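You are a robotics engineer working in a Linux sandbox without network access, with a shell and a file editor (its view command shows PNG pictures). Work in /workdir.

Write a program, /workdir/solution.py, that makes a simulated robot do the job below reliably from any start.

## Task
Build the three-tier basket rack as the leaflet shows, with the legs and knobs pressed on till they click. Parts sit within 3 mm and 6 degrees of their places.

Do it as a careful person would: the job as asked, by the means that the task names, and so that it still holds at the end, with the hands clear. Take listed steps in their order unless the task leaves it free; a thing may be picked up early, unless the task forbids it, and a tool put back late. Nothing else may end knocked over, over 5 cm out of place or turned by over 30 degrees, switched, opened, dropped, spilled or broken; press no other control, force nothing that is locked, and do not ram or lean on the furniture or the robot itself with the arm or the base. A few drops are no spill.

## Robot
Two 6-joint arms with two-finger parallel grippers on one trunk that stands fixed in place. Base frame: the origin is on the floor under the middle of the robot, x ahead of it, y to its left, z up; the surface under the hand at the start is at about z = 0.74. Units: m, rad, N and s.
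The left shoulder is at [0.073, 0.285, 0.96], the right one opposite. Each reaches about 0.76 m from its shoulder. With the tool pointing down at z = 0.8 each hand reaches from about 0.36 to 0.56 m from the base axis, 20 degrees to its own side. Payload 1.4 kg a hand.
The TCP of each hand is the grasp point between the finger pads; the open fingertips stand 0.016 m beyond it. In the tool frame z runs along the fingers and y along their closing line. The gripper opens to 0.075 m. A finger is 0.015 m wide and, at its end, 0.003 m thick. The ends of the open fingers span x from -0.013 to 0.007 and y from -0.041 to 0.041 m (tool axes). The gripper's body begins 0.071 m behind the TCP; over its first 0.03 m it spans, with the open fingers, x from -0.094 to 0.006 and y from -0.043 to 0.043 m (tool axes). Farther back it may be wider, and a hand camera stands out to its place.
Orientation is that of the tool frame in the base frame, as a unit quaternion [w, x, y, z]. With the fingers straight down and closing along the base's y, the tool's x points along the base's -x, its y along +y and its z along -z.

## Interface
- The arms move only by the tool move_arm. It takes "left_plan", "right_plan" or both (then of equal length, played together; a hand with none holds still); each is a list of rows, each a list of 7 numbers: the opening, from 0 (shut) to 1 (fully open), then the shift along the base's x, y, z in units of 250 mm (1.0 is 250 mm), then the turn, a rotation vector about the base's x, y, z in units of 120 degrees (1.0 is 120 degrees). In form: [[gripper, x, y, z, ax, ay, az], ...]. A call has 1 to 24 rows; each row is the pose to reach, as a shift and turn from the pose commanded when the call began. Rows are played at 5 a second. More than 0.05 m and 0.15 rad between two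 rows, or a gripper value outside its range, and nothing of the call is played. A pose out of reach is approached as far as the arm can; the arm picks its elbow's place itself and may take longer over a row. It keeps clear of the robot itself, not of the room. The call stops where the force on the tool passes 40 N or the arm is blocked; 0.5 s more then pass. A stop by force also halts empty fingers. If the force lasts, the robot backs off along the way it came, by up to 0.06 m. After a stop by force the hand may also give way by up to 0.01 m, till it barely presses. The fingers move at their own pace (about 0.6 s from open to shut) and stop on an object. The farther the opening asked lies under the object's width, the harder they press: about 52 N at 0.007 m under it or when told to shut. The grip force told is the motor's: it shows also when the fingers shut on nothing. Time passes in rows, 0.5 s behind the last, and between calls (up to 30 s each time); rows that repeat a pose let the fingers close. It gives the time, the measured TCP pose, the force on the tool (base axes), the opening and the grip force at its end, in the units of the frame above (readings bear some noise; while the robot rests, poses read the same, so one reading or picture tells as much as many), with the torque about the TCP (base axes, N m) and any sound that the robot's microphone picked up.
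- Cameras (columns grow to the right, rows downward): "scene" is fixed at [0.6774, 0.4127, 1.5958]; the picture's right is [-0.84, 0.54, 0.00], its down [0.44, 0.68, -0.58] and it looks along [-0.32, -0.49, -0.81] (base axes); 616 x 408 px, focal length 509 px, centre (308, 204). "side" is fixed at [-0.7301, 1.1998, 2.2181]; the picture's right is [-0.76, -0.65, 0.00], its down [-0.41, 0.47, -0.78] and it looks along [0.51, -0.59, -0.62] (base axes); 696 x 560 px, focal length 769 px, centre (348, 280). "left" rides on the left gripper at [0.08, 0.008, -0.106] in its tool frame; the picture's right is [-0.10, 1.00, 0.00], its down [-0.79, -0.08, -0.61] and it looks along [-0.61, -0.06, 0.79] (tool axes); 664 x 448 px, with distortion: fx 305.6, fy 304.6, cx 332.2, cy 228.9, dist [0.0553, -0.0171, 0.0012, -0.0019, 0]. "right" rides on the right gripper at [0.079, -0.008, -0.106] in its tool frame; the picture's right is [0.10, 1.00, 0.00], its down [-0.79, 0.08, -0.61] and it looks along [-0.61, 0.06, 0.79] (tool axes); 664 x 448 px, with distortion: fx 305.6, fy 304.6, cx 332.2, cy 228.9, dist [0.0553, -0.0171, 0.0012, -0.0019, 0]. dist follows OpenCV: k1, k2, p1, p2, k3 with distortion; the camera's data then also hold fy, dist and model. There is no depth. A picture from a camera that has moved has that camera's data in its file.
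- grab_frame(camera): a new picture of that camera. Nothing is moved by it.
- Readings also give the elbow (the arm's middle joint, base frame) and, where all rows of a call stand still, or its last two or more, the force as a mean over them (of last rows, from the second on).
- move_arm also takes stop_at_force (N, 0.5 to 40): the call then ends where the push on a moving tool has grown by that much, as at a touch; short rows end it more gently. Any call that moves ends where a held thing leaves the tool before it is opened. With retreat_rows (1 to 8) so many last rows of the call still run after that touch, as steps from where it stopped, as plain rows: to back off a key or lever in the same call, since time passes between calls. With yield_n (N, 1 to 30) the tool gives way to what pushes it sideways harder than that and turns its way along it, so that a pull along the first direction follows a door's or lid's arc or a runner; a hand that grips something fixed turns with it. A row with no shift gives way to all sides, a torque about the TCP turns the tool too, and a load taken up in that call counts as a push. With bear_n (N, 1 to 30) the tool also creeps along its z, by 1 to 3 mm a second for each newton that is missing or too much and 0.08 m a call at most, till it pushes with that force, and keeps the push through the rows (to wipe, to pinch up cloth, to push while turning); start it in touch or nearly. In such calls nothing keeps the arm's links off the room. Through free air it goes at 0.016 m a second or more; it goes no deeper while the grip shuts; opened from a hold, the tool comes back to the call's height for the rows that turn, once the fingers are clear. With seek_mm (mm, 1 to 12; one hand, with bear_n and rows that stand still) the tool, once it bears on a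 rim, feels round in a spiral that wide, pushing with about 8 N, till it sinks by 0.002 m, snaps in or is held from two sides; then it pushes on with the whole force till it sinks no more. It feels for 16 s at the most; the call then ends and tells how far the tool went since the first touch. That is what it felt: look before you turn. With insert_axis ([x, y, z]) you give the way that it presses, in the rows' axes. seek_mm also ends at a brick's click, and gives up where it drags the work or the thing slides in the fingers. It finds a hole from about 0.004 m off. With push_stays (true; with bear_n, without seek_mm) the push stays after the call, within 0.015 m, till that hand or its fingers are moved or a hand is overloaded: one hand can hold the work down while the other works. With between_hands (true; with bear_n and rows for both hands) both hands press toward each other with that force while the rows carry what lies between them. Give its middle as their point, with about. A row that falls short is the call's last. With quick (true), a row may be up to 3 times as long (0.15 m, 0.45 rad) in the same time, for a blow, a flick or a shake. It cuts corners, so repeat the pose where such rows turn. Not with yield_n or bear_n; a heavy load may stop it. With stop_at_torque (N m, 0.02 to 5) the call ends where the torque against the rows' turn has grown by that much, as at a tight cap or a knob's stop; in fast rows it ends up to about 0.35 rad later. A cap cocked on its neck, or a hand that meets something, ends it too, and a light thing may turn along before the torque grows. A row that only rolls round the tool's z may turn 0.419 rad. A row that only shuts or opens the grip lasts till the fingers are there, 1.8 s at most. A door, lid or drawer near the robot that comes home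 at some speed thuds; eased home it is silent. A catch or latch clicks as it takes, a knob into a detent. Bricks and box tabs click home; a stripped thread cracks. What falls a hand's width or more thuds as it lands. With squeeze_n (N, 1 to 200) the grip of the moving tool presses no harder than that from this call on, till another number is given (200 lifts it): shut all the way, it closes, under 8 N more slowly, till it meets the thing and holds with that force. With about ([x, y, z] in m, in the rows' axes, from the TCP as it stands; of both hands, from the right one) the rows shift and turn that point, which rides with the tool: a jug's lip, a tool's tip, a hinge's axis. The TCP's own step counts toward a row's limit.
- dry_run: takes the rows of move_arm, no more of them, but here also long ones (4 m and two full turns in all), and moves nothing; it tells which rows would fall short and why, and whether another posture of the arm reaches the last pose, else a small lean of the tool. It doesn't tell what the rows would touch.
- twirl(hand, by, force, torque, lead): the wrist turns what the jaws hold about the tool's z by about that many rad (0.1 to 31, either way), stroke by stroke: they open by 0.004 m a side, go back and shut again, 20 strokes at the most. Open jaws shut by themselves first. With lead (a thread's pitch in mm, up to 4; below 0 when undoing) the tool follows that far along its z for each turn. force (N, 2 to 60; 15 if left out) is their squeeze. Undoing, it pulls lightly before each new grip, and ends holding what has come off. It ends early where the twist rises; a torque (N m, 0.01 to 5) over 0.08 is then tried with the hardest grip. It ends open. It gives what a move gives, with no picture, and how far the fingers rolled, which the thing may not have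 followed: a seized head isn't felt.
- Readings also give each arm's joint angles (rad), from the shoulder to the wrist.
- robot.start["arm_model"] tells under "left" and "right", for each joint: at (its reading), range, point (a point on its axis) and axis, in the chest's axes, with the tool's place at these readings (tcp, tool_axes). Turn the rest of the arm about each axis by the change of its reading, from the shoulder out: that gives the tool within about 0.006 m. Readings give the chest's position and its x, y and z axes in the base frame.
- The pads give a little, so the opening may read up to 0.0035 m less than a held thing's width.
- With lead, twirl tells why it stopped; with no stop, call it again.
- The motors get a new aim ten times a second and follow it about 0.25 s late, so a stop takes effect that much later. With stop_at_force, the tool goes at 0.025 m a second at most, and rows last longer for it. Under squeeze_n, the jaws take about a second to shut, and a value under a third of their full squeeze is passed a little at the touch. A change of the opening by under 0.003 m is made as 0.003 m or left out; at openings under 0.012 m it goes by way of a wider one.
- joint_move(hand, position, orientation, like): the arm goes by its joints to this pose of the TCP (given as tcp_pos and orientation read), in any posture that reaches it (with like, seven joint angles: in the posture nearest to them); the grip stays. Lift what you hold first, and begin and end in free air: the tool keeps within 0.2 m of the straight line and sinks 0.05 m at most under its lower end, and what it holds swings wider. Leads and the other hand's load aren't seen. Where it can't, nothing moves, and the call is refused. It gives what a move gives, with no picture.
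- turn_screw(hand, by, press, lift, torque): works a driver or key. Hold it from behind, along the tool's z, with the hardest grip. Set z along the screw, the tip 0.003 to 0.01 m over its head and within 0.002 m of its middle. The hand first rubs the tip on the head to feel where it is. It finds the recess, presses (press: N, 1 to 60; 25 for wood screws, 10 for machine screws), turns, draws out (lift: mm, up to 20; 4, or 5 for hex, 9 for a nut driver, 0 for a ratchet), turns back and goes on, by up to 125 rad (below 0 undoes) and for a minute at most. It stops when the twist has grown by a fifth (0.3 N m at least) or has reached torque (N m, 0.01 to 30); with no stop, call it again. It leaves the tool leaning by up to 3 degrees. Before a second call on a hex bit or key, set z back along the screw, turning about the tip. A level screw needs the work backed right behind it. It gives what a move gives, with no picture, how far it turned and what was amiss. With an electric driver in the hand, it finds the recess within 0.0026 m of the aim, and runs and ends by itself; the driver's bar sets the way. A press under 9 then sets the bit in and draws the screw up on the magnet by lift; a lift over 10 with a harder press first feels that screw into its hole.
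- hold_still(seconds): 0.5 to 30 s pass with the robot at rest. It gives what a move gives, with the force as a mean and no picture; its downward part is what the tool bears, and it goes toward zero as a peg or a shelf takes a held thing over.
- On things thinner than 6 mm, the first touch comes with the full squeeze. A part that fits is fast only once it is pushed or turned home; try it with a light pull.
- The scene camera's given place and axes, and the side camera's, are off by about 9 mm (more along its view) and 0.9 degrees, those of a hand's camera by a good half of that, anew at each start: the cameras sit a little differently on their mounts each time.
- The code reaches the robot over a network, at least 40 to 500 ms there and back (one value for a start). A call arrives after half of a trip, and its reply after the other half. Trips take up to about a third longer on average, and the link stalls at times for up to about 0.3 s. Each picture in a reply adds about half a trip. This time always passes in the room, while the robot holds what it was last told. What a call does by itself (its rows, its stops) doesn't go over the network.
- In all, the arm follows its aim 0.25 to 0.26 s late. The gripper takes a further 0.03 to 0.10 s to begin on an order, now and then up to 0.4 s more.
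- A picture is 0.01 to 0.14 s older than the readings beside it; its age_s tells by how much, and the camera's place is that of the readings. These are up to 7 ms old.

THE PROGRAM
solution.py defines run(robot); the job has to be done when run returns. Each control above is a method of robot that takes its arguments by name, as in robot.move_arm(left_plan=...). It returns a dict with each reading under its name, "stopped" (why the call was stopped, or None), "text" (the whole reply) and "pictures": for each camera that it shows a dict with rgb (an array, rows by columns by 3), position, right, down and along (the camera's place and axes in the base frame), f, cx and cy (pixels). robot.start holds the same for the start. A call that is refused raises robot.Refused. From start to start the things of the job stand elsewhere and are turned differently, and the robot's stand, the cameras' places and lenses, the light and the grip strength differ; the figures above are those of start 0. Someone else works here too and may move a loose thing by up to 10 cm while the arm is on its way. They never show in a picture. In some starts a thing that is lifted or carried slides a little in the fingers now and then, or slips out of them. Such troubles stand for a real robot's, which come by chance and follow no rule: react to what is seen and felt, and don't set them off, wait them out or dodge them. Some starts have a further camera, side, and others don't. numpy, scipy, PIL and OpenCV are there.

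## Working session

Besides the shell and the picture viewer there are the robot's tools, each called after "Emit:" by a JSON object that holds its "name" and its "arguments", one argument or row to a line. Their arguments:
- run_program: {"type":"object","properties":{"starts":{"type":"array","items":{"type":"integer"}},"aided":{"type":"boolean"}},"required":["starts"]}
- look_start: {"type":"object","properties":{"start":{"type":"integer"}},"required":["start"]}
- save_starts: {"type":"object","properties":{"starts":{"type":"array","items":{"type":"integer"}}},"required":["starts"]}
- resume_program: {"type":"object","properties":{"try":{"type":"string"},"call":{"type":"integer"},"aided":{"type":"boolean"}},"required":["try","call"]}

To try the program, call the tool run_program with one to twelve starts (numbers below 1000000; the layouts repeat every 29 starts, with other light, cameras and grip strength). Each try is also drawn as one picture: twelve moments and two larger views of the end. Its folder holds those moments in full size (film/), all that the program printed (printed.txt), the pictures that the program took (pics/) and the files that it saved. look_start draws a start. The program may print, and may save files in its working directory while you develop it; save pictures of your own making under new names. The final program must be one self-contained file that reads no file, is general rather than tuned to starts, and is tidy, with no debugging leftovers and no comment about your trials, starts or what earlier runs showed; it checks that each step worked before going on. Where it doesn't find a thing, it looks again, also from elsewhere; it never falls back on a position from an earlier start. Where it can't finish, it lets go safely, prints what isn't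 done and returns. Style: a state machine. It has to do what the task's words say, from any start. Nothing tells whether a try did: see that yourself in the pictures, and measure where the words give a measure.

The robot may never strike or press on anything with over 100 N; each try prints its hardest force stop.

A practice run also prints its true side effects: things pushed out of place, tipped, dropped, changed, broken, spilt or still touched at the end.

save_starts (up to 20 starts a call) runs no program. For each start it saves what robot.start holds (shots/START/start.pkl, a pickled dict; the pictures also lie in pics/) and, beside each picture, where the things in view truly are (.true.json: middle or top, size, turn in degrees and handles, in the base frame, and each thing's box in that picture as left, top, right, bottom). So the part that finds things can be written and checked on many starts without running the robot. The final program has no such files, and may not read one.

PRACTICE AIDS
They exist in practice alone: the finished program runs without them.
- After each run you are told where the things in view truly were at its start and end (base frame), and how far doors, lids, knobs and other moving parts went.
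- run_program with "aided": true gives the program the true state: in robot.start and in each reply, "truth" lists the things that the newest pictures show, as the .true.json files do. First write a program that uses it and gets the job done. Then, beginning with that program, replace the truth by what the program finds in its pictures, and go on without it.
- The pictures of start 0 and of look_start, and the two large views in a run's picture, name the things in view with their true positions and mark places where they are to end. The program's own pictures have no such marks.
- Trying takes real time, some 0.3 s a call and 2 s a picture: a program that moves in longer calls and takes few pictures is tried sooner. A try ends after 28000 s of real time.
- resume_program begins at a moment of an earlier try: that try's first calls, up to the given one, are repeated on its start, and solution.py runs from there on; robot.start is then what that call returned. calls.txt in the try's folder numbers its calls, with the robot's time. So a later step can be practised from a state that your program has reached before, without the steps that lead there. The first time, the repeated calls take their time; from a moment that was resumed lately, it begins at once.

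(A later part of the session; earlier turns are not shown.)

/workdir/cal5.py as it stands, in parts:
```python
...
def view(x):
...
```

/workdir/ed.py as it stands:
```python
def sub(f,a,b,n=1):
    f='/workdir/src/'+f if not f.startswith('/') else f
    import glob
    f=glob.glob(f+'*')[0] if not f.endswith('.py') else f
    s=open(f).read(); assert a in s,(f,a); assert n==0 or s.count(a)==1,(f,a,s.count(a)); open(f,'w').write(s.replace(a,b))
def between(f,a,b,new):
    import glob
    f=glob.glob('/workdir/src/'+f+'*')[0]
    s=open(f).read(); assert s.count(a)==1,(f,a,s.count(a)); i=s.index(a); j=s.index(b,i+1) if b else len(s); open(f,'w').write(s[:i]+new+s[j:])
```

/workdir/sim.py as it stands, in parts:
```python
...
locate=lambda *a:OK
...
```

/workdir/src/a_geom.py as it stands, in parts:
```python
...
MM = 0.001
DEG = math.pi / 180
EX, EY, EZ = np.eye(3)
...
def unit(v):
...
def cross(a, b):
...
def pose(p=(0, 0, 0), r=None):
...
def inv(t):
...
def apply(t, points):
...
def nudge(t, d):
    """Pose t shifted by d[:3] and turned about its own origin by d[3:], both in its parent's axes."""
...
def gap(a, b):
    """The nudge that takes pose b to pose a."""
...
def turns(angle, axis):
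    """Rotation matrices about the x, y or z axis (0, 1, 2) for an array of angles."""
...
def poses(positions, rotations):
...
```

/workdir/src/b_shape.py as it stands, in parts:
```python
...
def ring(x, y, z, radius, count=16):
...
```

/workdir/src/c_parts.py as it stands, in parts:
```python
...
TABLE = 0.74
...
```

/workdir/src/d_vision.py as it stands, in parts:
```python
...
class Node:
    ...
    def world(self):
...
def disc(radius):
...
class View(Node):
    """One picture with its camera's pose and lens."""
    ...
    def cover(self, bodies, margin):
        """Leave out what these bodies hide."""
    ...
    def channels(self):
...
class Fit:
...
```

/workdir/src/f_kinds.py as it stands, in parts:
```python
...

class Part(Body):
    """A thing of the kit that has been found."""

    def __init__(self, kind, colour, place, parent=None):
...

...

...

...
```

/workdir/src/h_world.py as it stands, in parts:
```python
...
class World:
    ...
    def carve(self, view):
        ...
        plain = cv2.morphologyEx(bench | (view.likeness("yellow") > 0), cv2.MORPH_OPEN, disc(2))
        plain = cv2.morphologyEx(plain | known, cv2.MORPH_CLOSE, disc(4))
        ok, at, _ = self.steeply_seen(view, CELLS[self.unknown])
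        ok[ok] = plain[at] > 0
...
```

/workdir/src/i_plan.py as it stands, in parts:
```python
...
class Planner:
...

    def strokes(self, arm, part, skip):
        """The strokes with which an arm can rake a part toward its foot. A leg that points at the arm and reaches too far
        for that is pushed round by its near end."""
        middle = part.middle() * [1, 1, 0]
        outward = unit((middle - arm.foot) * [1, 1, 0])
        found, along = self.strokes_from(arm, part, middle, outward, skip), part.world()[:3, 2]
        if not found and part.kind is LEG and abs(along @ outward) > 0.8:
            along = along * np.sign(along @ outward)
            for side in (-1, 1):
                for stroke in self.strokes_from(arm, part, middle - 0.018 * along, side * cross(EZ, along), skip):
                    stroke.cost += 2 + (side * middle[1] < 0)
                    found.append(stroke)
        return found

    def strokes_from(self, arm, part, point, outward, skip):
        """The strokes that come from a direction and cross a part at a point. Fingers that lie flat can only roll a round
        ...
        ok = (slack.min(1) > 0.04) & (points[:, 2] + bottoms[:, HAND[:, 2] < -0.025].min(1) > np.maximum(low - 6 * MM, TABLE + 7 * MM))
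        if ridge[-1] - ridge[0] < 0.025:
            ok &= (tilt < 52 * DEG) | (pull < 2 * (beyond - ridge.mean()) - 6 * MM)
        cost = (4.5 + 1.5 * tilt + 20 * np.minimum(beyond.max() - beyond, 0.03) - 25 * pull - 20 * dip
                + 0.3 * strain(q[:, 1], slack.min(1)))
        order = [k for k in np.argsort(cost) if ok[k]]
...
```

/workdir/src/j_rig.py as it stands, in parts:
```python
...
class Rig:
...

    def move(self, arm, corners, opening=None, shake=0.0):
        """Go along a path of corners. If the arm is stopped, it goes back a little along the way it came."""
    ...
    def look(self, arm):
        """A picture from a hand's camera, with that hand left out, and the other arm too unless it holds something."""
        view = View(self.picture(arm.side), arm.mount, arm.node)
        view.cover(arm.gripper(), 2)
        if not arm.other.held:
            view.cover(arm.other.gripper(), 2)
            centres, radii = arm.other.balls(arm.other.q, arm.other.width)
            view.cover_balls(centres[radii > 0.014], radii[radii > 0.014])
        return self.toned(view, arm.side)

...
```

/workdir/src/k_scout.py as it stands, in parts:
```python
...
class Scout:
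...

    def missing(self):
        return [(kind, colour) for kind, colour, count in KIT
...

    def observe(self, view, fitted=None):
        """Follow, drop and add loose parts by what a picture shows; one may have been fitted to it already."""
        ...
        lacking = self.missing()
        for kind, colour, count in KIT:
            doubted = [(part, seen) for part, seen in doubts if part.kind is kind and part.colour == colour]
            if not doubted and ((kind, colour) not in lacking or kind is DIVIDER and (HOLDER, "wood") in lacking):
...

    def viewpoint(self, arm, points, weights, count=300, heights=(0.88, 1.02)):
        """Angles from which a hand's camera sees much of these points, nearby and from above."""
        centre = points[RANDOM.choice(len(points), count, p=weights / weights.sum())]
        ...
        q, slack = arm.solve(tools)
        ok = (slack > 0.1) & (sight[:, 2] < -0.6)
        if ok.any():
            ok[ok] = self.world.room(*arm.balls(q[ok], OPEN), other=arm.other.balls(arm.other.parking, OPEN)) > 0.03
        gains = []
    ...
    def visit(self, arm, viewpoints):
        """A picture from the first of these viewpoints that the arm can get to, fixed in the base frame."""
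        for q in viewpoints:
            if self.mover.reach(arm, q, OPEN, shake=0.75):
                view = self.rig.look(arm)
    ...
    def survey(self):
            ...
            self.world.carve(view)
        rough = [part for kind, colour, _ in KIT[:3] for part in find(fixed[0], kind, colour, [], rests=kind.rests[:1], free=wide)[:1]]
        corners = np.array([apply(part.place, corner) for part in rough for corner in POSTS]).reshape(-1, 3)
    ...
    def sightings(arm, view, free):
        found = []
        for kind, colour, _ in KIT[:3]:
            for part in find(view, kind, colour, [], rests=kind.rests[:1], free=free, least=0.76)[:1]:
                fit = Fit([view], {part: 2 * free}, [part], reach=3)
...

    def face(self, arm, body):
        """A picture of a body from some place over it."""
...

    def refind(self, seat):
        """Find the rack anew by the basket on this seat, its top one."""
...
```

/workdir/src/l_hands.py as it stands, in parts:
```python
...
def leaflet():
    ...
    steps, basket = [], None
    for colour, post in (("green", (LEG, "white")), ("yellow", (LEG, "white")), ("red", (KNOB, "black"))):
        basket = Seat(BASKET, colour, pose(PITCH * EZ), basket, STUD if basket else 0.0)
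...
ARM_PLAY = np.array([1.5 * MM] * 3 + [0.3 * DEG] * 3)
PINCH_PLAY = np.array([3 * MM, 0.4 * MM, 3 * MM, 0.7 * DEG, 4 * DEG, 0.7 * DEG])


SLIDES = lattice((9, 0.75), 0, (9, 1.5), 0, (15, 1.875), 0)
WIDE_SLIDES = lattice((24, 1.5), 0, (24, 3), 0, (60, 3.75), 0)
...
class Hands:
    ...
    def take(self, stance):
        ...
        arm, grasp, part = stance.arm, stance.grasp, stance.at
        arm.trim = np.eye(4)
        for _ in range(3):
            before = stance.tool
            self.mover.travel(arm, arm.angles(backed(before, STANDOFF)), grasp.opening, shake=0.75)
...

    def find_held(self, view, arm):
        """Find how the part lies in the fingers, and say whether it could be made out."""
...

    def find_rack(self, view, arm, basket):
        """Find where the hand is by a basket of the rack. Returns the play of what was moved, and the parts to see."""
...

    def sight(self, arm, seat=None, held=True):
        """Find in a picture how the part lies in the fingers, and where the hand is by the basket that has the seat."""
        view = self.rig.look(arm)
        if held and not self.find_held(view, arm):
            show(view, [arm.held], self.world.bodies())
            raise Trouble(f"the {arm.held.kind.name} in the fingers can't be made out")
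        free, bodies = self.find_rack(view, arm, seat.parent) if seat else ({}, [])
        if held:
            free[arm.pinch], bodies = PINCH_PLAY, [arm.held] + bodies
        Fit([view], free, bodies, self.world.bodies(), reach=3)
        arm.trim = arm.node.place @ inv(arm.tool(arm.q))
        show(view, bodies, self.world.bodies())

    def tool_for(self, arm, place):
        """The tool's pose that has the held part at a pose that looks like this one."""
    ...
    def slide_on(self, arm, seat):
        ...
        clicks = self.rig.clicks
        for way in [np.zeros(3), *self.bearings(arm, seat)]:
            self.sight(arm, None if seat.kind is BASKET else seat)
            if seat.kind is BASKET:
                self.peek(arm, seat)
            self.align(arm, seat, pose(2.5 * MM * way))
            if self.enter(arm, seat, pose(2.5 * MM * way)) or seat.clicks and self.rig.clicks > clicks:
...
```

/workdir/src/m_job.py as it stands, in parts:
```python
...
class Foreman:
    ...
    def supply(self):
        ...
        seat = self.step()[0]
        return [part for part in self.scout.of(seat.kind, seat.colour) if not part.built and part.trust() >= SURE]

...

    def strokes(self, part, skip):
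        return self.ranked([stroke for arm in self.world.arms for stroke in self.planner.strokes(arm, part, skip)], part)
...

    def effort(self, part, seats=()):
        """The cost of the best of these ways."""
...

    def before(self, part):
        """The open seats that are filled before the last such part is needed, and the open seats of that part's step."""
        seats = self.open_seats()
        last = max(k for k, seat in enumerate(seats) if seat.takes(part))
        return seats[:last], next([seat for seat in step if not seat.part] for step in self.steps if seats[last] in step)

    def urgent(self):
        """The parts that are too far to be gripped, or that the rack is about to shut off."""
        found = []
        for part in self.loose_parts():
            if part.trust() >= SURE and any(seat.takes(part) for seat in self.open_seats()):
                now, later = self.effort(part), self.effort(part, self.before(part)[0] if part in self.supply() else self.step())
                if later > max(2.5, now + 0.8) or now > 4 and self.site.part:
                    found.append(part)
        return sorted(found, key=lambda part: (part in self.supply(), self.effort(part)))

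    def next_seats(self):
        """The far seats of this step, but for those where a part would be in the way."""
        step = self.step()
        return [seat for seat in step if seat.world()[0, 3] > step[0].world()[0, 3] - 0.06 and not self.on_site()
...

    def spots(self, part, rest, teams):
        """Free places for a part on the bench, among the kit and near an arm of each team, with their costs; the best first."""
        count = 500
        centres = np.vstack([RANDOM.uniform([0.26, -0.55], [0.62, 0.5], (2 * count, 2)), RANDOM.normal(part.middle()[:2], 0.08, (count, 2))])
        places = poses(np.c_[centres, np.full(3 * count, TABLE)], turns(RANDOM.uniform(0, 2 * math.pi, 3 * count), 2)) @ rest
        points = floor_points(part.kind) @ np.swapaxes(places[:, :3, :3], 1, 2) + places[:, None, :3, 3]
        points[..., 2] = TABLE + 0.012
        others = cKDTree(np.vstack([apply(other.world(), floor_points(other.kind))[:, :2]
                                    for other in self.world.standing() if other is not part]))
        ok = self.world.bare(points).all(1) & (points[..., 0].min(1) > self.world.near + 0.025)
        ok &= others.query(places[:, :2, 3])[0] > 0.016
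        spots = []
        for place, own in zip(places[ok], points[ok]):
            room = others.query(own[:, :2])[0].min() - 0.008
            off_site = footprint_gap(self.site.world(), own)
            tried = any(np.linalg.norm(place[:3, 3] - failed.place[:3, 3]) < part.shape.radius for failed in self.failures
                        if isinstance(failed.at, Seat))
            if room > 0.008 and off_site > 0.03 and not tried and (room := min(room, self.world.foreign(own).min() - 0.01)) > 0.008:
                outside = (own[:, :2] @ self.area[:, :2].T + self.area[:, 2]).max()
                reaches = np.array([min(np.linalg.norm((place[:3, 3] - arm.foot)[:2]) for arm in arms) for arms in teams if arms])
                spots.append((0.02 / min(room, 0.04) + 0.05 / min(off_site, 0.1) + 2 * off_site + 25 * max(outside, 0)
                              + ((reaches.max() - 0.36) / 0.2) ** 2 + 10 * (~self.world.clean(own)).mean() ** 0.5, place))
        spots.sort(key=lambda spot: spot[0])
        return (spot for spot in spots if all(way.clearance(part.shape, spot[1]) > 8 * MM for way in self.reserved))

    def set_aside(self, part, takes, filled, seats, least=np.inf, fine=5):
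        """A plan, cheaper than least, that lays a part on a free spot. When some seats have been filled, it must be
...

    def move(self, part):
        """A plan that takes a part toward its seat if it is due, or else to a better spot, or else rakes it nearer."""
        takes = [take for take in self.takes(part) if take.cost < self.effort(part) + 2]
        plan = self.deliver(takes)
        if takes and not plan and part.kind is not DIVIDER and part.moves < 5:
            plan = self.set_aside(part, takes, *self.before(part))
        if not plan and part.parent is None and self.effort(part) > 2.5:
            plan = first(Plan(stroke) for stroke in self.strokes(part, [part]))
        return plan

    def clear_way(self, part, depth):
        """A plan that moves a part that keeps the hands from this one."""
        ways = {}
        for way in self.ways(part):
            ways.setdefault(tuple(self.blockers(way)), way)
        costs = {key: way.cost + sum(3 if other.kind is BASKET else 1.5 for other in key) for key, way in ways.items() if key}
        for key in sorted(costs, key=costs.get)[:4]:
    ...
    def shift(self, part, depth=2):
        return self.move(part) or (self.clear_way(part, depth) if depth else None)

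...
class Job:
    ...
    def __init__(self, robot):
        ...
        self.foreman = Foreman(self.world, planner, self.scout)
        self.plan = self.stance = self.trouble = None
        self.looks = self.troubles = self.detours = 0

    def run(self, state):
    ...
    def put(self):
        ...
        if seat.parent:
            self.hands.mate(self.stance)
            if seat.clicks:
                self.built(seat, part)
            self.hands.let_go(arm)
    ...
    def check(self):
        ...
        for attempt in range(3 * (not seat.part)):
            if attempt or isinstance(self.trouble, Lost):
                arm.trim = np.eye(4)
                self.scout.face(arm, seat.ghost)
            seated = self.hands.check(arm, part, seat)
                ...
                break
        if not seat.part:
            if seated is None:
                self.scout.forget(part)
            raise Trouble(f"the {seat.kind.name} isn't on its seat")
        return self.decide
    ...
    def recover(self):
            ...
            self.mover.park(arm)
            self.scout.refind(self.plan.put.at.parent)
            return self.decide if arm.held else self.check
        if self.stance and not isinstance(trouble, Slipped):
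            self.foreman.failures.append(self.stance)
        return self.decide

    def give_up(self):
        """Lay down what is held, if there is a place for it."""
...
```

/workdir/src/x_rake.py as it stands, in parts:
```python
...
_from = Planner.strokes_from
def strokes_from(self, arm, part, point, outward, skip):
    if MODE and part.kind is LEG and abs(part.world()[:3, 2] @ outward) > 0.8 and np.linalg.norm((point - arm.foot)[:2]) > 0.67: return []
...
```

View /workdir/tmp/a.png

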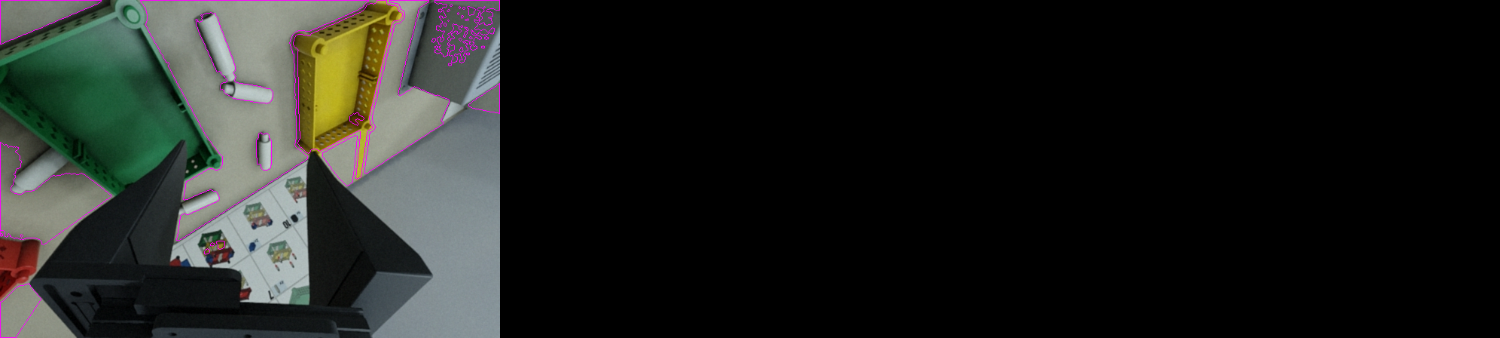

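```bash
cd /workdir && cat > e3.py <<'EOF'
from ed import *
sub('h_','''        plain = cv2.morphologyEx(plain | known, cv2.MORPH_CLOSE, disc(4))
''','''        _, labels, stats, _ = cv2.connectedComponentsWithStats(plain | known)
        light = np.bincount(labels.ravel(), view.channels()[0].ravel()) / np.maximum(stats[:, 4], 1)
        plain &= ((stats[:, 4] > 0.05 * plain.size) | (light > -0.12))[labels]  # a dim island is the side of something else
        plain = cv2.morphologyEx(plain | known, cv2.MORPH_CLOSE, disc(4))
''')
# spots
between('m_','    def spots(self','    def set_aside(','''    def spots(self, part, rest, teams):
        """Free places for a part on the bench, among the kit and near an arm of each team, with their costs; the best first."""
        centres = np.vstack([RANDOM.uniform([0.26, -0.55], [0.62, 0.5], (1000, 2)), RANDOM.normal(part.middle()[:2], 0.08, (500, 2))])
        places = poses(np.insert(centres, 2, TABLE, 1), turns(RANDOM.uniform(0, 2 * math.pi, len(centres)), 2)) @ rest
        points = floor_points(part.kind) @ np.swapaxes(places[:, :3, :3], 1, 2) + places[:, None, :3, 3]
        points[..., 2] = TABLE + 0.012
        others = cKDTree(np.vstack([apply(other.world(), floor_points(other.kind))[:, :2]
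                                    for other in self.world.standing() if other is not part]))
        ok = self.world.bare(points).all(1) & (points[..., 0].min(1) > self.world.near + 0.025)
        ok &= others.query(places[:, :2, 3])[0] > 0.016
        tried, spots = [failed.place[:3, 3] for failed in self.failures if isinstance(failed.at, Seat)], []
        for place, own in zip(places[ok], points[ok]):
            room, off_site = others.query(own[:, :2])[0].min() - 0.008, footprint_gap(self.site.world(), own)
            if room < 0.008 or off_site < 0.03 or any(np.linalg.norm(place[:3, 3] - at) < part.shape.radius for at in tried):
                continue
            room, dirty = min(room, self.world.foreign(own).min() - 0.01), ~self.world.clean(own)
            outside = (own[:, :2] @ self.area[:, :2].T + self.area[:, 2]).max(1)
            if room > 0.008 and outside.max() < 0.1 and not (dirty & (outside > 0)).any():
                reach = max(min(np.linalg.norm((place[:3, 3] - arm.foot)[:2]) for arm in arms) for arms in teams if arms)
                spots.append((0.02 / min(room, 0.04) + 0.05 / min(off_site, 0.1) + 2 * off_site + 25 * max(outside.max(), 0)
                              + ((reach - 0.36) / 0.2) ** 2 + 10 * dirty.mean() ** 0.5, place))
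        spots.sort(key=lambda spot: spot[0])
        return (spot for spot in spots if all(way.clearance(part.shape, spot[1]) > 8 * MM for way in self.reserved))

''')
# strokes: no feeble ones where a good one is merely blocked
between('i_','    def strokes(self','    def strokes_from(','''    def strokes(self, arm, part, skip):
        """The strokes with which an arm can rake a part toward its foot. A leg that points at the arm, with its far end
        about out of reach, may be pushed round by its near end."""
        middle = part.middle() * [1, 1, 0]
        outward = (middle - arm.foot) * [1, 1, 0]
        found, along = self.strokes_from(arm, part, middle, unit(outward), skip), part.world()[:3, 2]
        if part.kind is LEG and abs(along @ unit(outward)) > 0.85 and np.linalg.norm(outward) > 0.685:
            along = along * np.sign(along @ outward)
            for side in (-1, 1):
                for stroke in self.strokes_from(arm, part, middle - 0.018 * along, side * cross(EZ, along), skip):
                    stroke.cost += 1.5 + 0.3 * (side * middle[1] < 0)
                    found.append(stroke)
        return found

''')
sub('i_','''        if ridge[-1] - ridge[0] < 0.025:
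            ok &= (tilt < 52 * DEG) | (pull < 2 * (beyond - ridge.mean()) - 6 * MM)
''','''        if ridge[-1] - ridge[0] < 0.025:
            ok &= (tilt < 52 * DEG) | (pull < 2 * (beyond - ridge.mean()) - 6 * MM)
        ok &= (tilt > 52 * DEG) | (pull > 0.03) & (dip > 0.02)
''')
sub('m_','''            plan = first(Plan(stroke) for stroke in self.strokes(part, [part]))''','''            plan = first(Plan(stroke) for stroke in self.strokes(part, [part]) if stroke.cost < self.effort(part) - leeway or ...)''')
EOF
sed -i '/^sub(.m_.,.*plan = first(Plan(stroke)/d' e3.py; python3 e3.py; grep -n "stroke" src/m_job.py
```

```text
97:    def strokes(self, part, skip):
98:        return self.ranked([stroke for arm in self.world.arms for stroke in self.planner.strokes(arm, part, skip)], part)
113:        """The takes of a part, or else the strokes, if no loose part were in the way and these seats were filled."""
117:            ways = sorted(ways + self.strokes(part, skip), key=lambda way: way.cost)
232:            plan = first(Plan(stroke) for stroke in self.strokes(part, [part]))
```

```bash
cd /workdir && grep -n "def ring" -A6 src/b_shape.py; cat > e4.py <<'EOF'
from ed import *
between('k_','    def missing(self','    def observe(','''    def sure(self, kind, colour):
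        """The parts of a kind that the pictures bear out well and that have bench round them, as many as the kit has."""
        return [part for part in self.of(kind, colour) if part.trust() >= SURE and (
            part.parent or self.world.bare(ring(*part.middle(), part.shape.radius + 0.015)).mean() > 0.4)][:KIT[kind, colour]]

    def missing(self):
        return [sort for sort, count in KIT.items() if len(self.sure(*sort)) < count]

''')
sub('k_','for kind, colour, count in KIT:\n            doubted','for (kind, colour), count in KIT.items():\n            doubted')
sub('k_','''        rough = [part for kind, colour, _ in KIT[:3] for part in find(fixed[0], kind, colour, [], rests=kind.rests[:1], free=wide)[:1]]''',
'''        rough = [part for colour in TIERS for part in find(fixed[0], BASKET, colour, [], BASKET.rests[:1], wide)[:1]]''')
sub('k_','''        for kind, colour, _ in KIT[:3]:
            for part in find(view, kind, colour, [], rests=kind.rests[:1], free=free, least=0.76)[:1]:''','''        for colour in TIERS:
            for part in find(view, BASKET, colour, [], BASKET.rests[:1], free, 0.76)[:1]:''')
between('f_','KIT = [','\n\nclass Part','''TIERS = ("green", "yellow", "red")
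KIT = {**{(BASKET, colour): 1 for colour in TIERS},
       (HOLDER, "wood"): 1, (CUP, "blue"): 2, (DIVIDER, "white"): 3, (LEG, "white"): 8, (KNOB, "black"): 4}
''')
sub('l_','''    for colour, post in (("green", (LEG, "white")), ("yellow", (LEG, "white")), ("red", (KNOB, "black"))):''','''    for colour, post in zip(TIERS, [(LEG, "white"), (LEG, "white"), (KNOB, "black")]):''')
sub('m_','''        return [part for part in self.scout.of(seat.kind, seat.colour) if not part.built and part.trust() >= SURE]''','''        return [part for part in self.scout.sure(seat.kind, seat.colour) if not part.built]''')
between('m_','    def effort(self','    def before(','''    def effort(self, part, seats=(), shift=np.zeros(3)):
        """The cost of the best of these ways, if the part lay a little aside."""
        place, part.place = part.place, pose(shift) @ part.place
        key = (part.middle() // 0.005).tobytes(), (self.site.place // 0.01).tobytes(), len(self.open_seats()) - len(seats)
        if key not in self.costs:
            self.costs[key] = min([way.cost + 3 * isinstance(way, Stroke) for way in self.ways(part, seats)] + [99])
        part.place = place
        return self.costs[key]

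''')
between('m_','    def urgent(self','    def next_seats(','''    def urgent(self):
        """The parts that are too far to be gripped, or that the rack is about to shut off or nearly so."""
        found = []
        for part in self.loose_parts():
            if part in self.scout.sure(part.kind, part.colour):
                now, seats = self.effort(part), self.before(part)[0] if part in self.supply() else self.step()
                behind = self.steps[2][0].part and footprint_gap(self.site.place, part.middle()[None]) < 0.2 and part.moves < 2
                shifts = [np.zeros(3), *ring(0, 0, 0, 0.012, 4)][:5 if behind else 1]
                if now > 4 and self.site.part or any(self.effort(part, seats, shift) > max(2.5, now + 0.8) for shift in shifts):
                    found.append(part)
        return sorted(found, key=lambda part: (part in self.supply(), self.effort(part)))

''')
between('m_','    def move(self','    def clear_way(','''    def move(self, part):
        """A plan that takes a part toward its seat if it is due, or else to a better spot."""
        takes = [take for take in self.takes(part) if take.cost < self.effort(part) + 2]
        plan = self.deliver(takes)
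        if takes and not plan and part.kind is not DIVIDER and part.moves < 5:
            plan = self.set_aside(part, takes, *self.before(part))
        return plan

    def rake(self, part, leeway):
        """A plan that rakes a far part nearer, with a stroke not much worse than if no loose part were in the way."""
        if part.parent or self.effort(part) < 2.5:
            return None
        least = min([stroke.cost for stroke in self.strokes(part, self.loose_parts())] + [99])
        return first(Plan(stroke) for stroke in self.strokes(part, [part]) if stroke.cost < least + leeway)

''')
sub('m_','''        return self.move(part) or (self.clear_way(part, depth) if depth else None)''','''        return self.move(part) or self.rake(part, 0.8) or depth and self.clear_way(part, depth) or self.rake(part, 9)''')
sub('m_','''        seats = self.open_seats()
        last = max(k for k, seat in enumerate(seats) if seat.takes(part))
''','''        seats = self.open_seats()
        last = max((k for k, seat in enumerate(seats) if seat.takes(part)), default=-1)
''')
sub('m_','''        self.plan = self.stance = self.trouble = None
''','''        self.plan = self.stance = self.trouble = None
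        self.mated = False
''')
sub('m_','''            self.hands.mate(self.stance)
            if seat.clicks:''','''            self.hands.mate(self.stance)
            self.stance, self.mated = None, True
            if seat.clicks:''')
sub('m_','''            if attempt or isinstance(self.trouble, Lost):''','''            if attempt or self.trouble:''')
sub('m_','''        if not seat.part:
            if seated is None:
                self.scout.forget(part)
''','''        self.mated = False
        if not seat.part:
            self.foreman.failures.append(self.plan.put)
            if seated is None:
                self.scout.forget(part)
''')
sub('m_','''            self.scout.refind(self.plan.put.at.parent)
            return self.decide if arm.held else self.check
        if self.stance and not isinstance(trouble, Slipped):
            self.foreman.failures.append(self.stance)
        return self.decide
''','''            self.scout.refind(self.plan.put.at.parent)
        elif self.stance:
            self.foreman.failures.append(self.stance)
            if isinstance(trouble, Stopped) and self.stance.at in self.foreman.loose_parts() and not self.holder():
                self.scout.doubt(self.stance.at)
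        return self.check if self.mated else self.decide
''')
EOF
python3 e4.py; grep -n "KIT" src/*.py s*.py t1*.py 2>/dev/null | grep -v solution | cut -c1-120; cat > t24.py <<'EOF'
exec(open('dv.py').read())
for d in sorted(glob.glob('runs/024*'))+sorted(glob.glob('runs/023*')):
    f=sorted(glob.glob(d+'/dev/s*_take.pk')+glob.glob(d+'/dev/s*_rake.pk'))[0]
    class N: start={}
    try: job,_=restore(f,N())
    except Exception as e: print(d,e); continue
    W=job.world
    v=sorted((round(float(W.bare(ring(*p.middle(),p.shape.radius+0.015)).mean()),2),p.kind.name,round(float(p.trust()),2),*(p.middle()[:2]*1e3//1).tolist()) for p in W.parts)
    print(d[5:],[x for x in v if x[0]<0.8 or x[2]<0.3])
EOF
python3 t24.py
```

```text
3:def ring(x, y, z, radius, count=16):
4-    a = np.arange(count) * 2 * math.pi / count
5-    return np.stack([x + radius * np.cos(a), y + radius * np.sin(a), np.full(count, float(z))], 1)
6-
7-
8-class Shape:
9-    """A union of convex solids, upright cylinders and domes, with sample points on its edges (sizes in mm)."""
src/f_kinds.py:99:KIT = {**{(BASKET, colour): 1 for colour in TIERS},
src/k_scout.py:30:            part.parent or self.world.bare(ring(*part.middle(), part.shape.radius + 0.015)).mean() > 0
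src/k_scout.py:33:        return [sort for sort, count in KIT.items() if len(self.sure(*sort)) < count]
src/k_scout.py:44:        for (kind, colour), count in KIT.items():
024_start30 [(0.69, 'leg', 1.03, 315.0, -49.0), (1.0, 'holder', 0.27, 401.0, -494.0), (1.0, 'knob', 0.03, 466.0, 455.0), (1.0, 'leg', 0.24, 650.0, 250.0)]
024_start31 [(0.31, 'knob', 0.12, 553.0, 529.0), (0.69, 'leg', 0.05, 717.0, -206.0), (0.75, 'knob', 0.35, 233.0, -269.0), (0.75, 'leg', 0.16, 236.0, 189.0), (1.0, 'leg', 0.1, 274.0, 309.0)]
024_start33 [(0.81, 'holder', 0.22, 313.0, -434.0)]
024_start35 [(0.69, 'leg', 0.79, 311.0, -101.0), (1.0, 'leg', 0.2, 421.0, 134.0), (1.0, 'leg', 0.25, 552.0, 192.0)]
024_start36 [(0.69, 'leg', 0.39, 281.0, 40.0), (0.75, 'leg', 0.21, 273.0, 229.0), (1.0, 'leg', 0.2, 318.0, 328.0), (1.0, 'leg', 0.23, 618.0, 5.0)]
024_start37 []
024_start39 [(0.19, 'knob', 0.02, 607.0, 559.0), (1.0, 'leg', 0.24, 484.0, 201.0), (1.0, 'leg', 0.25, 335.0, 342.0), (1.0, 'leg', 0.27, 430.0, -227.0)]
024_start42 [(1.0, 'leg', 0.22, 438.0, 95.0), (1.0, 'leg', 0.25, 430.0, 272.0)]
024_start43 [(0.81, 'leg', 0.23, 373.0, 48.0), (1.0, 'knob', 0.05, 397.0, 589.0), (1.0, 'leg', 0.22, 496.0, 241.0), (1.0, 'leg', 0.25, 422.0, -185.0)]
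024_start46 [(0.69, 'leg', 0.61, 398.0, 177.0), (1.0, 'leg', 0.27, 576.0, 307.0)]
024_start52 [(0.62, 'knob', 0.06, 655.0, 527.0), (0.62, 'leg', 0.49, 357.0, 102.0), (0.75, 'knob', 0.3, 361.0, -163.0)]
024_start53 [(0.56, 'leg', 0.53, 347.0, 289.0), (0.62, 'leg', 0.69, 351.0, 75.0), (1.0, 'leg', 0.27, 708.0, 74.0)]
023_start17 [(0.69, 'leg', 0.45, 400.0, 176.0), (0.88, 'knob', 0.29, 402.0, -225.0), (1.0, 'knob', 0.0, 516.0, 136.0), (1.0, 'leg', 0.22, 455.0, -38.0)]
023_start18 [(1.0, 'leg', 0.26, 665.0, -38.0)]
023_start20 [(1.0, 'leg', 0.23, 375.0, 494.0)]
023_start23 [(0.69, 'leg', 0.87, 358.0, 102.0)]
023_start24 [(0.56, 'leg', 0.63, 345.0, 288.0), (0.62, 'leg', 0.59, 350.0, 79.0), (0.75, 'knob', 1.61, 356.0, 1.0), (1.0, 'leg', 0.24, 715.0, 434.0), (1.0, 'leg', 0.28, 528.0, 420.0)]
023_start3 [(1.0, 'cup', 0.22, 300.0, 207.0)]
023_start5 [(1.0, 'knob', 0.08, 662.0, -246.0), (1.0, 'leg', 0.23, 665.0, -65.0)]
023_start8 [(0.75, 'knob', 0.86, 349.0, -104.0), (0.75, 'leg', 0.67, 366.0, -7.0), (1.0, 'holder', 0.26, 422.0, -484.0), (1.0, 'leg', 0.23, 708.0, 16.0)]
```

```bash
cd /workdir && cat > e5.py <<'EOF'
from ed import *
sub('k_','.mean() > 0.4)][:KIT','.mean() > 0.35)][:KIT')
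sub('j_','''        """A picture from a hand's camera, with that hand left out, and the other arm too unless it holds something."""
        view = View(self.picture(arm.side), arm.mount, arm.node)
        view.cover(arm.gripper(), 2)
        if not arm.other.held:
            view.cover(arm.other.gripper(), 2)
            centres, radii = arm.other.balls(arm.other.q, arm.other.width)
            view.cover_balls(centres[radii > 0.014], radii[radii > 0.014])
''','''        """A picture from a hand's camera, with the arms left out, but for the other's fingers if they hold something."""
        view = View(self.picture(arm.side), arm.mount, arm.node)
        view.cover(arm.gripper() + ([] if arm.other.held else arm.other.gripper()), 2)
        centres, radii = arm.other.balls(arm.other.q, arm.other.width)
        view.cover_balls(centres[radii > 0.02], radii[radii > 0.02])
''')
sub('k_','''    def viewpoint(self, arm, points, weights, count=300, heights=(0.88, 1.02)):
        """Angles from which a hand's camera sees much of these points, nearby and from above."""''','''    def viewpoint(self, arm, points, weights, count=300, heights=(0.88, 1.02), normal=EZ):
        """Angles from which a hand's camera sees much of these points, nearby, from above and about along a normal."""''')
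sub('k_','''        ok = (slack > 0.1) & (sight[:, 2] < -0.6)
        if ok.any():
            ok[ok] = self.world.room(*arm.balls(q[ok], OPEN), other=arm.other.balls(arm.other.parking, OPEN)) > 0.03''','''        ok = (slack > 0.1) & (sight[:, 2] < -0.6) & (np.abs(sight @ normal) > 0.55)
        if ok.any():
            other = arm.other.balls(arm.other.q if arm.other.held else arm.other.parking, OPEN, arm.other.load())
            ok[ok] = self.world.room(*arm.balls(q[ok], OPEN), other=other) > 0.03''')
sub('k_','''        for q in viewpoints:
            if self.mover''','''        arm.trim = np.eye(4)
        for q in viewpoints:
            if self.mover''')
between('k_','    def face(self','    def refind(','''    def face(self, arm, body, normal=EZ):
        """A picture of a body from some place over it."""
        points = apply(body.world(), body.kind.skin)
        heights = points[:, 2].max() + np.array([0.02, 0.15])
        return self.visit(arm, self.viewpoint(arm, points, np.ones(len(points)), 800, heights, normal))

''')
sub('m_','''                arm.trim = np.eye(4)
                self.scout.face''','''                self.scout.face''')
sub('l_','''0.7 * DEG, 4 * DEG, 0.7 * DEG])


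SLIDES''','''0.7 * DEG, 4 * DEG, 0.7 * DEG])
EDGE_ON_PLAY = PINCH_PLAY * [0.001, 1, 0.001, 1, 0.001, 1]
SLIDES''')
between('l_','    def find_held(self','    def find_rack(','''    def find_held(self, view, arm, across=False):
        """Find how the part lies in the fingers. A hand sees its own divider only edge-on."""
        part, play, searches = arm.held, PINCH_PLAY, (SLIDES, WIDE_SLIDES)
        if part.kind is BASKET:
            searches = (3, 30) + searches
        elif part.kind is DIVIDER and not across:
            play, searches = EDGE_ON_PLAY, (3,)
        before = arm.pinch.place  # DEV
        seen = locate(view, [part], {arm.pinch: play}, self.world.bodies() + arm.fingers() * across, searches)
        log("  held", part.kind.name, "ACROSS" * across, f"shown {seen.shown:.2f} score {seen.score:.2f} edges {seen.edges:.2f}", gap(arm.pinch.place, before) * S6)
        if size_of(gap(arm.pinch.place, np.eye(4))) > 9 * MM:
            show(view, [part], self.world.bodies())
            raise Trouble(f"the {part.kind.name} has slid in the fingers")
        return play if seen.edges > MADE_OUT or part.kind is DIVIDER else None

    def look_across(self, arm, seat):
        """Have the other hand look at the face of a divider that is held over its seat."""
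        view = self.scout.face(arm.other, arm.held, arm.held.world()[:3, 1])
        self.mover.park(arm.other)
        others = self.world.bodies() + arm.fingers()
        if view and (seen := locate(view, [seat.parent.part], {view: 2 * ARM_PLAY}, others, (12, 3, SKIDS))).edges > MADE_OUT:
            log("  across rack", seen.shown, seen.edges)
            self.find_held(view, arm, True)
            show(view, [arm.held, seat.parent.part], others)

''')
between('l_','    def sight(self','    def tool_for(','''    def sight(self, arm, seat=None, held=True):
        """Find in a picture how the part lies in the fingers, and where the hand is by the basket that has the seat."""
        view = self.rig.look(arm)
        if held and (play := self.find_held(view, arm)) is None:
            show(view, [arm.held], self.world.bodies())
            raise Trouble(f"the {arm.held.kind.name} in the fingers can't be made out")
        free, bodies = self.find_rack(view, arm, seat.parent) if seat else ({}, [])
        if held:
            free[arm.pinch], bodies = play, [arm.held] + bodies
        Fit([view], free, bodies, self.world.bodies(), reach=3)
        arm.trim = arm.node.place @ inv(arm.tool(arm.q))
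        show(view, bodies, self.world.bodies())

''')
sub('l_','''        """Find how the part lies in the fingers. A hand sees its own divider only edge-on."""''','''        """Find how the part lies in the fingers, and return the play it was given, or None if it can't be made out.
        A hand sees its own divider only edge-on."""''')
sub('l_','''        for way in [np.zeros(3), *self.bearings(arm, seat)]:
            self.sight(arm, None if seat.kind is BASKET else seat)
            if seat.kind is BASKET:
                self.peek(arm, seat)
''','''        for attempt, way in enumerate([np.zeros(3)] * (2 if seat.kind is DIVIDER else 1) + list(self.bearings(arm, seat))):
            self.sight(arm, None if seat.kind is BASKET else seat)
            if seat.kind is BASKET:
                self.peek(arm, seat)
            elif seat.kind is DIVIDER and attempt % 2:
                self.look_across(arm, seat)
''')
EOF
python3 e5.py; mkdir -p old_x; mv src/x_rake.py old_x/; cat > src/x_div.py <<'EOF'


_hover = Hands.hover
def hover(self, stance):
    if stance.at.kind is DIVIDER and not DEV.get("spoilt"):
        DEV["spoilt"] = True; r = np.random.default_rng(int(abs(stance.arm.q[0]) * 1e6))
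        d = np.array([r.choice([-1, 1]) * r.uniform(3, 12), 0, r.uniform(-6, 6), 0, r.uniform(-10, 10), 0]) / S6
        log("SPOILT", d * S6)
        arm = stance.arm; arm.held.place = inv(arm.pinch.place) @ nudge(np.eye(4), d) @ arm.pinch.place @ arm.held.place
    _hover(self, stance)
Hands.hover = hover
_built = Job.built
def built(self, seat, part):
    _built(self, seat, part)
    if seat.kind is DIVIDER: raise SystemExit
Job.built = built
Foreman.urgent = lambda self: []
EOF
python3 build.py; CAP=100 python3 sim.py '[1,4]'
```

```text
None
1 0 site [ 0.45 -0.06] aside 3 rake 1 pass 3 maxput 2.8 cpu 18  []
4 0 site [ 0.47 -0.08] aside 4 rake 0 pass 4 maxput 1.3 cpu 22  []
```

```bash
cd /workdir; ls; ls src; cat src/x_div.py; wc -l src/*.py solution.py
```

```text
armdata.pkl
armdata2.pkl
build.py
cal5.py
d1.py
d2.py
d3.py
d4.py
d5.py
dimfit.py
dv.py
e1.py
e2.py
e3.py
e4.py
e5.py
ed.py
legt.py
lg.sh
mont.py
mounts.pkl
old
old_x
pics
plan29.py
runs
shots
sim.py
snap.sh
snaps
solution.py
src
start0
sv.py
t1.py
t10.py
t11.py
t12.py
t13.py
t14.py
t15.py
t16.py
t17.py
t18.py
t2.py
t20.py
t21.py
t22.py
t23.py
t24.py
t3.py
t4.py
t5.py
t6.py
t7.py
t8.py
t9.py
tmp
a_geom.py
b_shape.py
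c_parts.py
d_vision.py
e_arm.py
f_kinds.py
g_find.py
h_world.py
i_plan.py
j_rig.py
k_scout.py
l_hands.py
m_job.py
x_div.py
z_dev.py


_hover = Hands.hover
def hover(self, stance):
    if stance.at.kind is DIVIDER and not DEV.get("spoilt"):
        DEV["spoilt"] = True; r = np.random.default_rng(int(abs(stance.arm.q[0]) * 1e6))
        d = np.array([r.choice([-1, 1]) * r.uniform(3, 12), 0, r.uniform(-6, 6), 0, r.uniform(-10, 10), 0]) / S6
        log("SPOILT", d * S6)
        arm = stance.arm; arm.held.place = inv(arm.pinch.place) @ nudge(np.eye(4), d) @ arm.pinch.place @ arm.held.place
    _hover(self, stance)
Hands.hover = hover
_built = Job.built
def built(self, seat, part):
    _built(self, seat, part)
    if seat.kind is DIVIDER: raise SystemExit
Job.built = built
Foreman.urgent = lambda self: []
   116 src/a_geom.py
   147 src/b_shape.py
   140 src/c_parts.py
   307 src/d_vision.py
   211 src/e_arm.py
   123 src/f_kinds.py
   233 src/g_find.py
   126 src/h_world.py
   306 src/i_plan.py
   200 src/j_rig.py
   244 src/k_scout.py
   362 src/l_hands.py
   456 src/m_job.py
    17 src/x_div.py
   131 src/z_dev.py
  3122 solution.py
  6241 total
```

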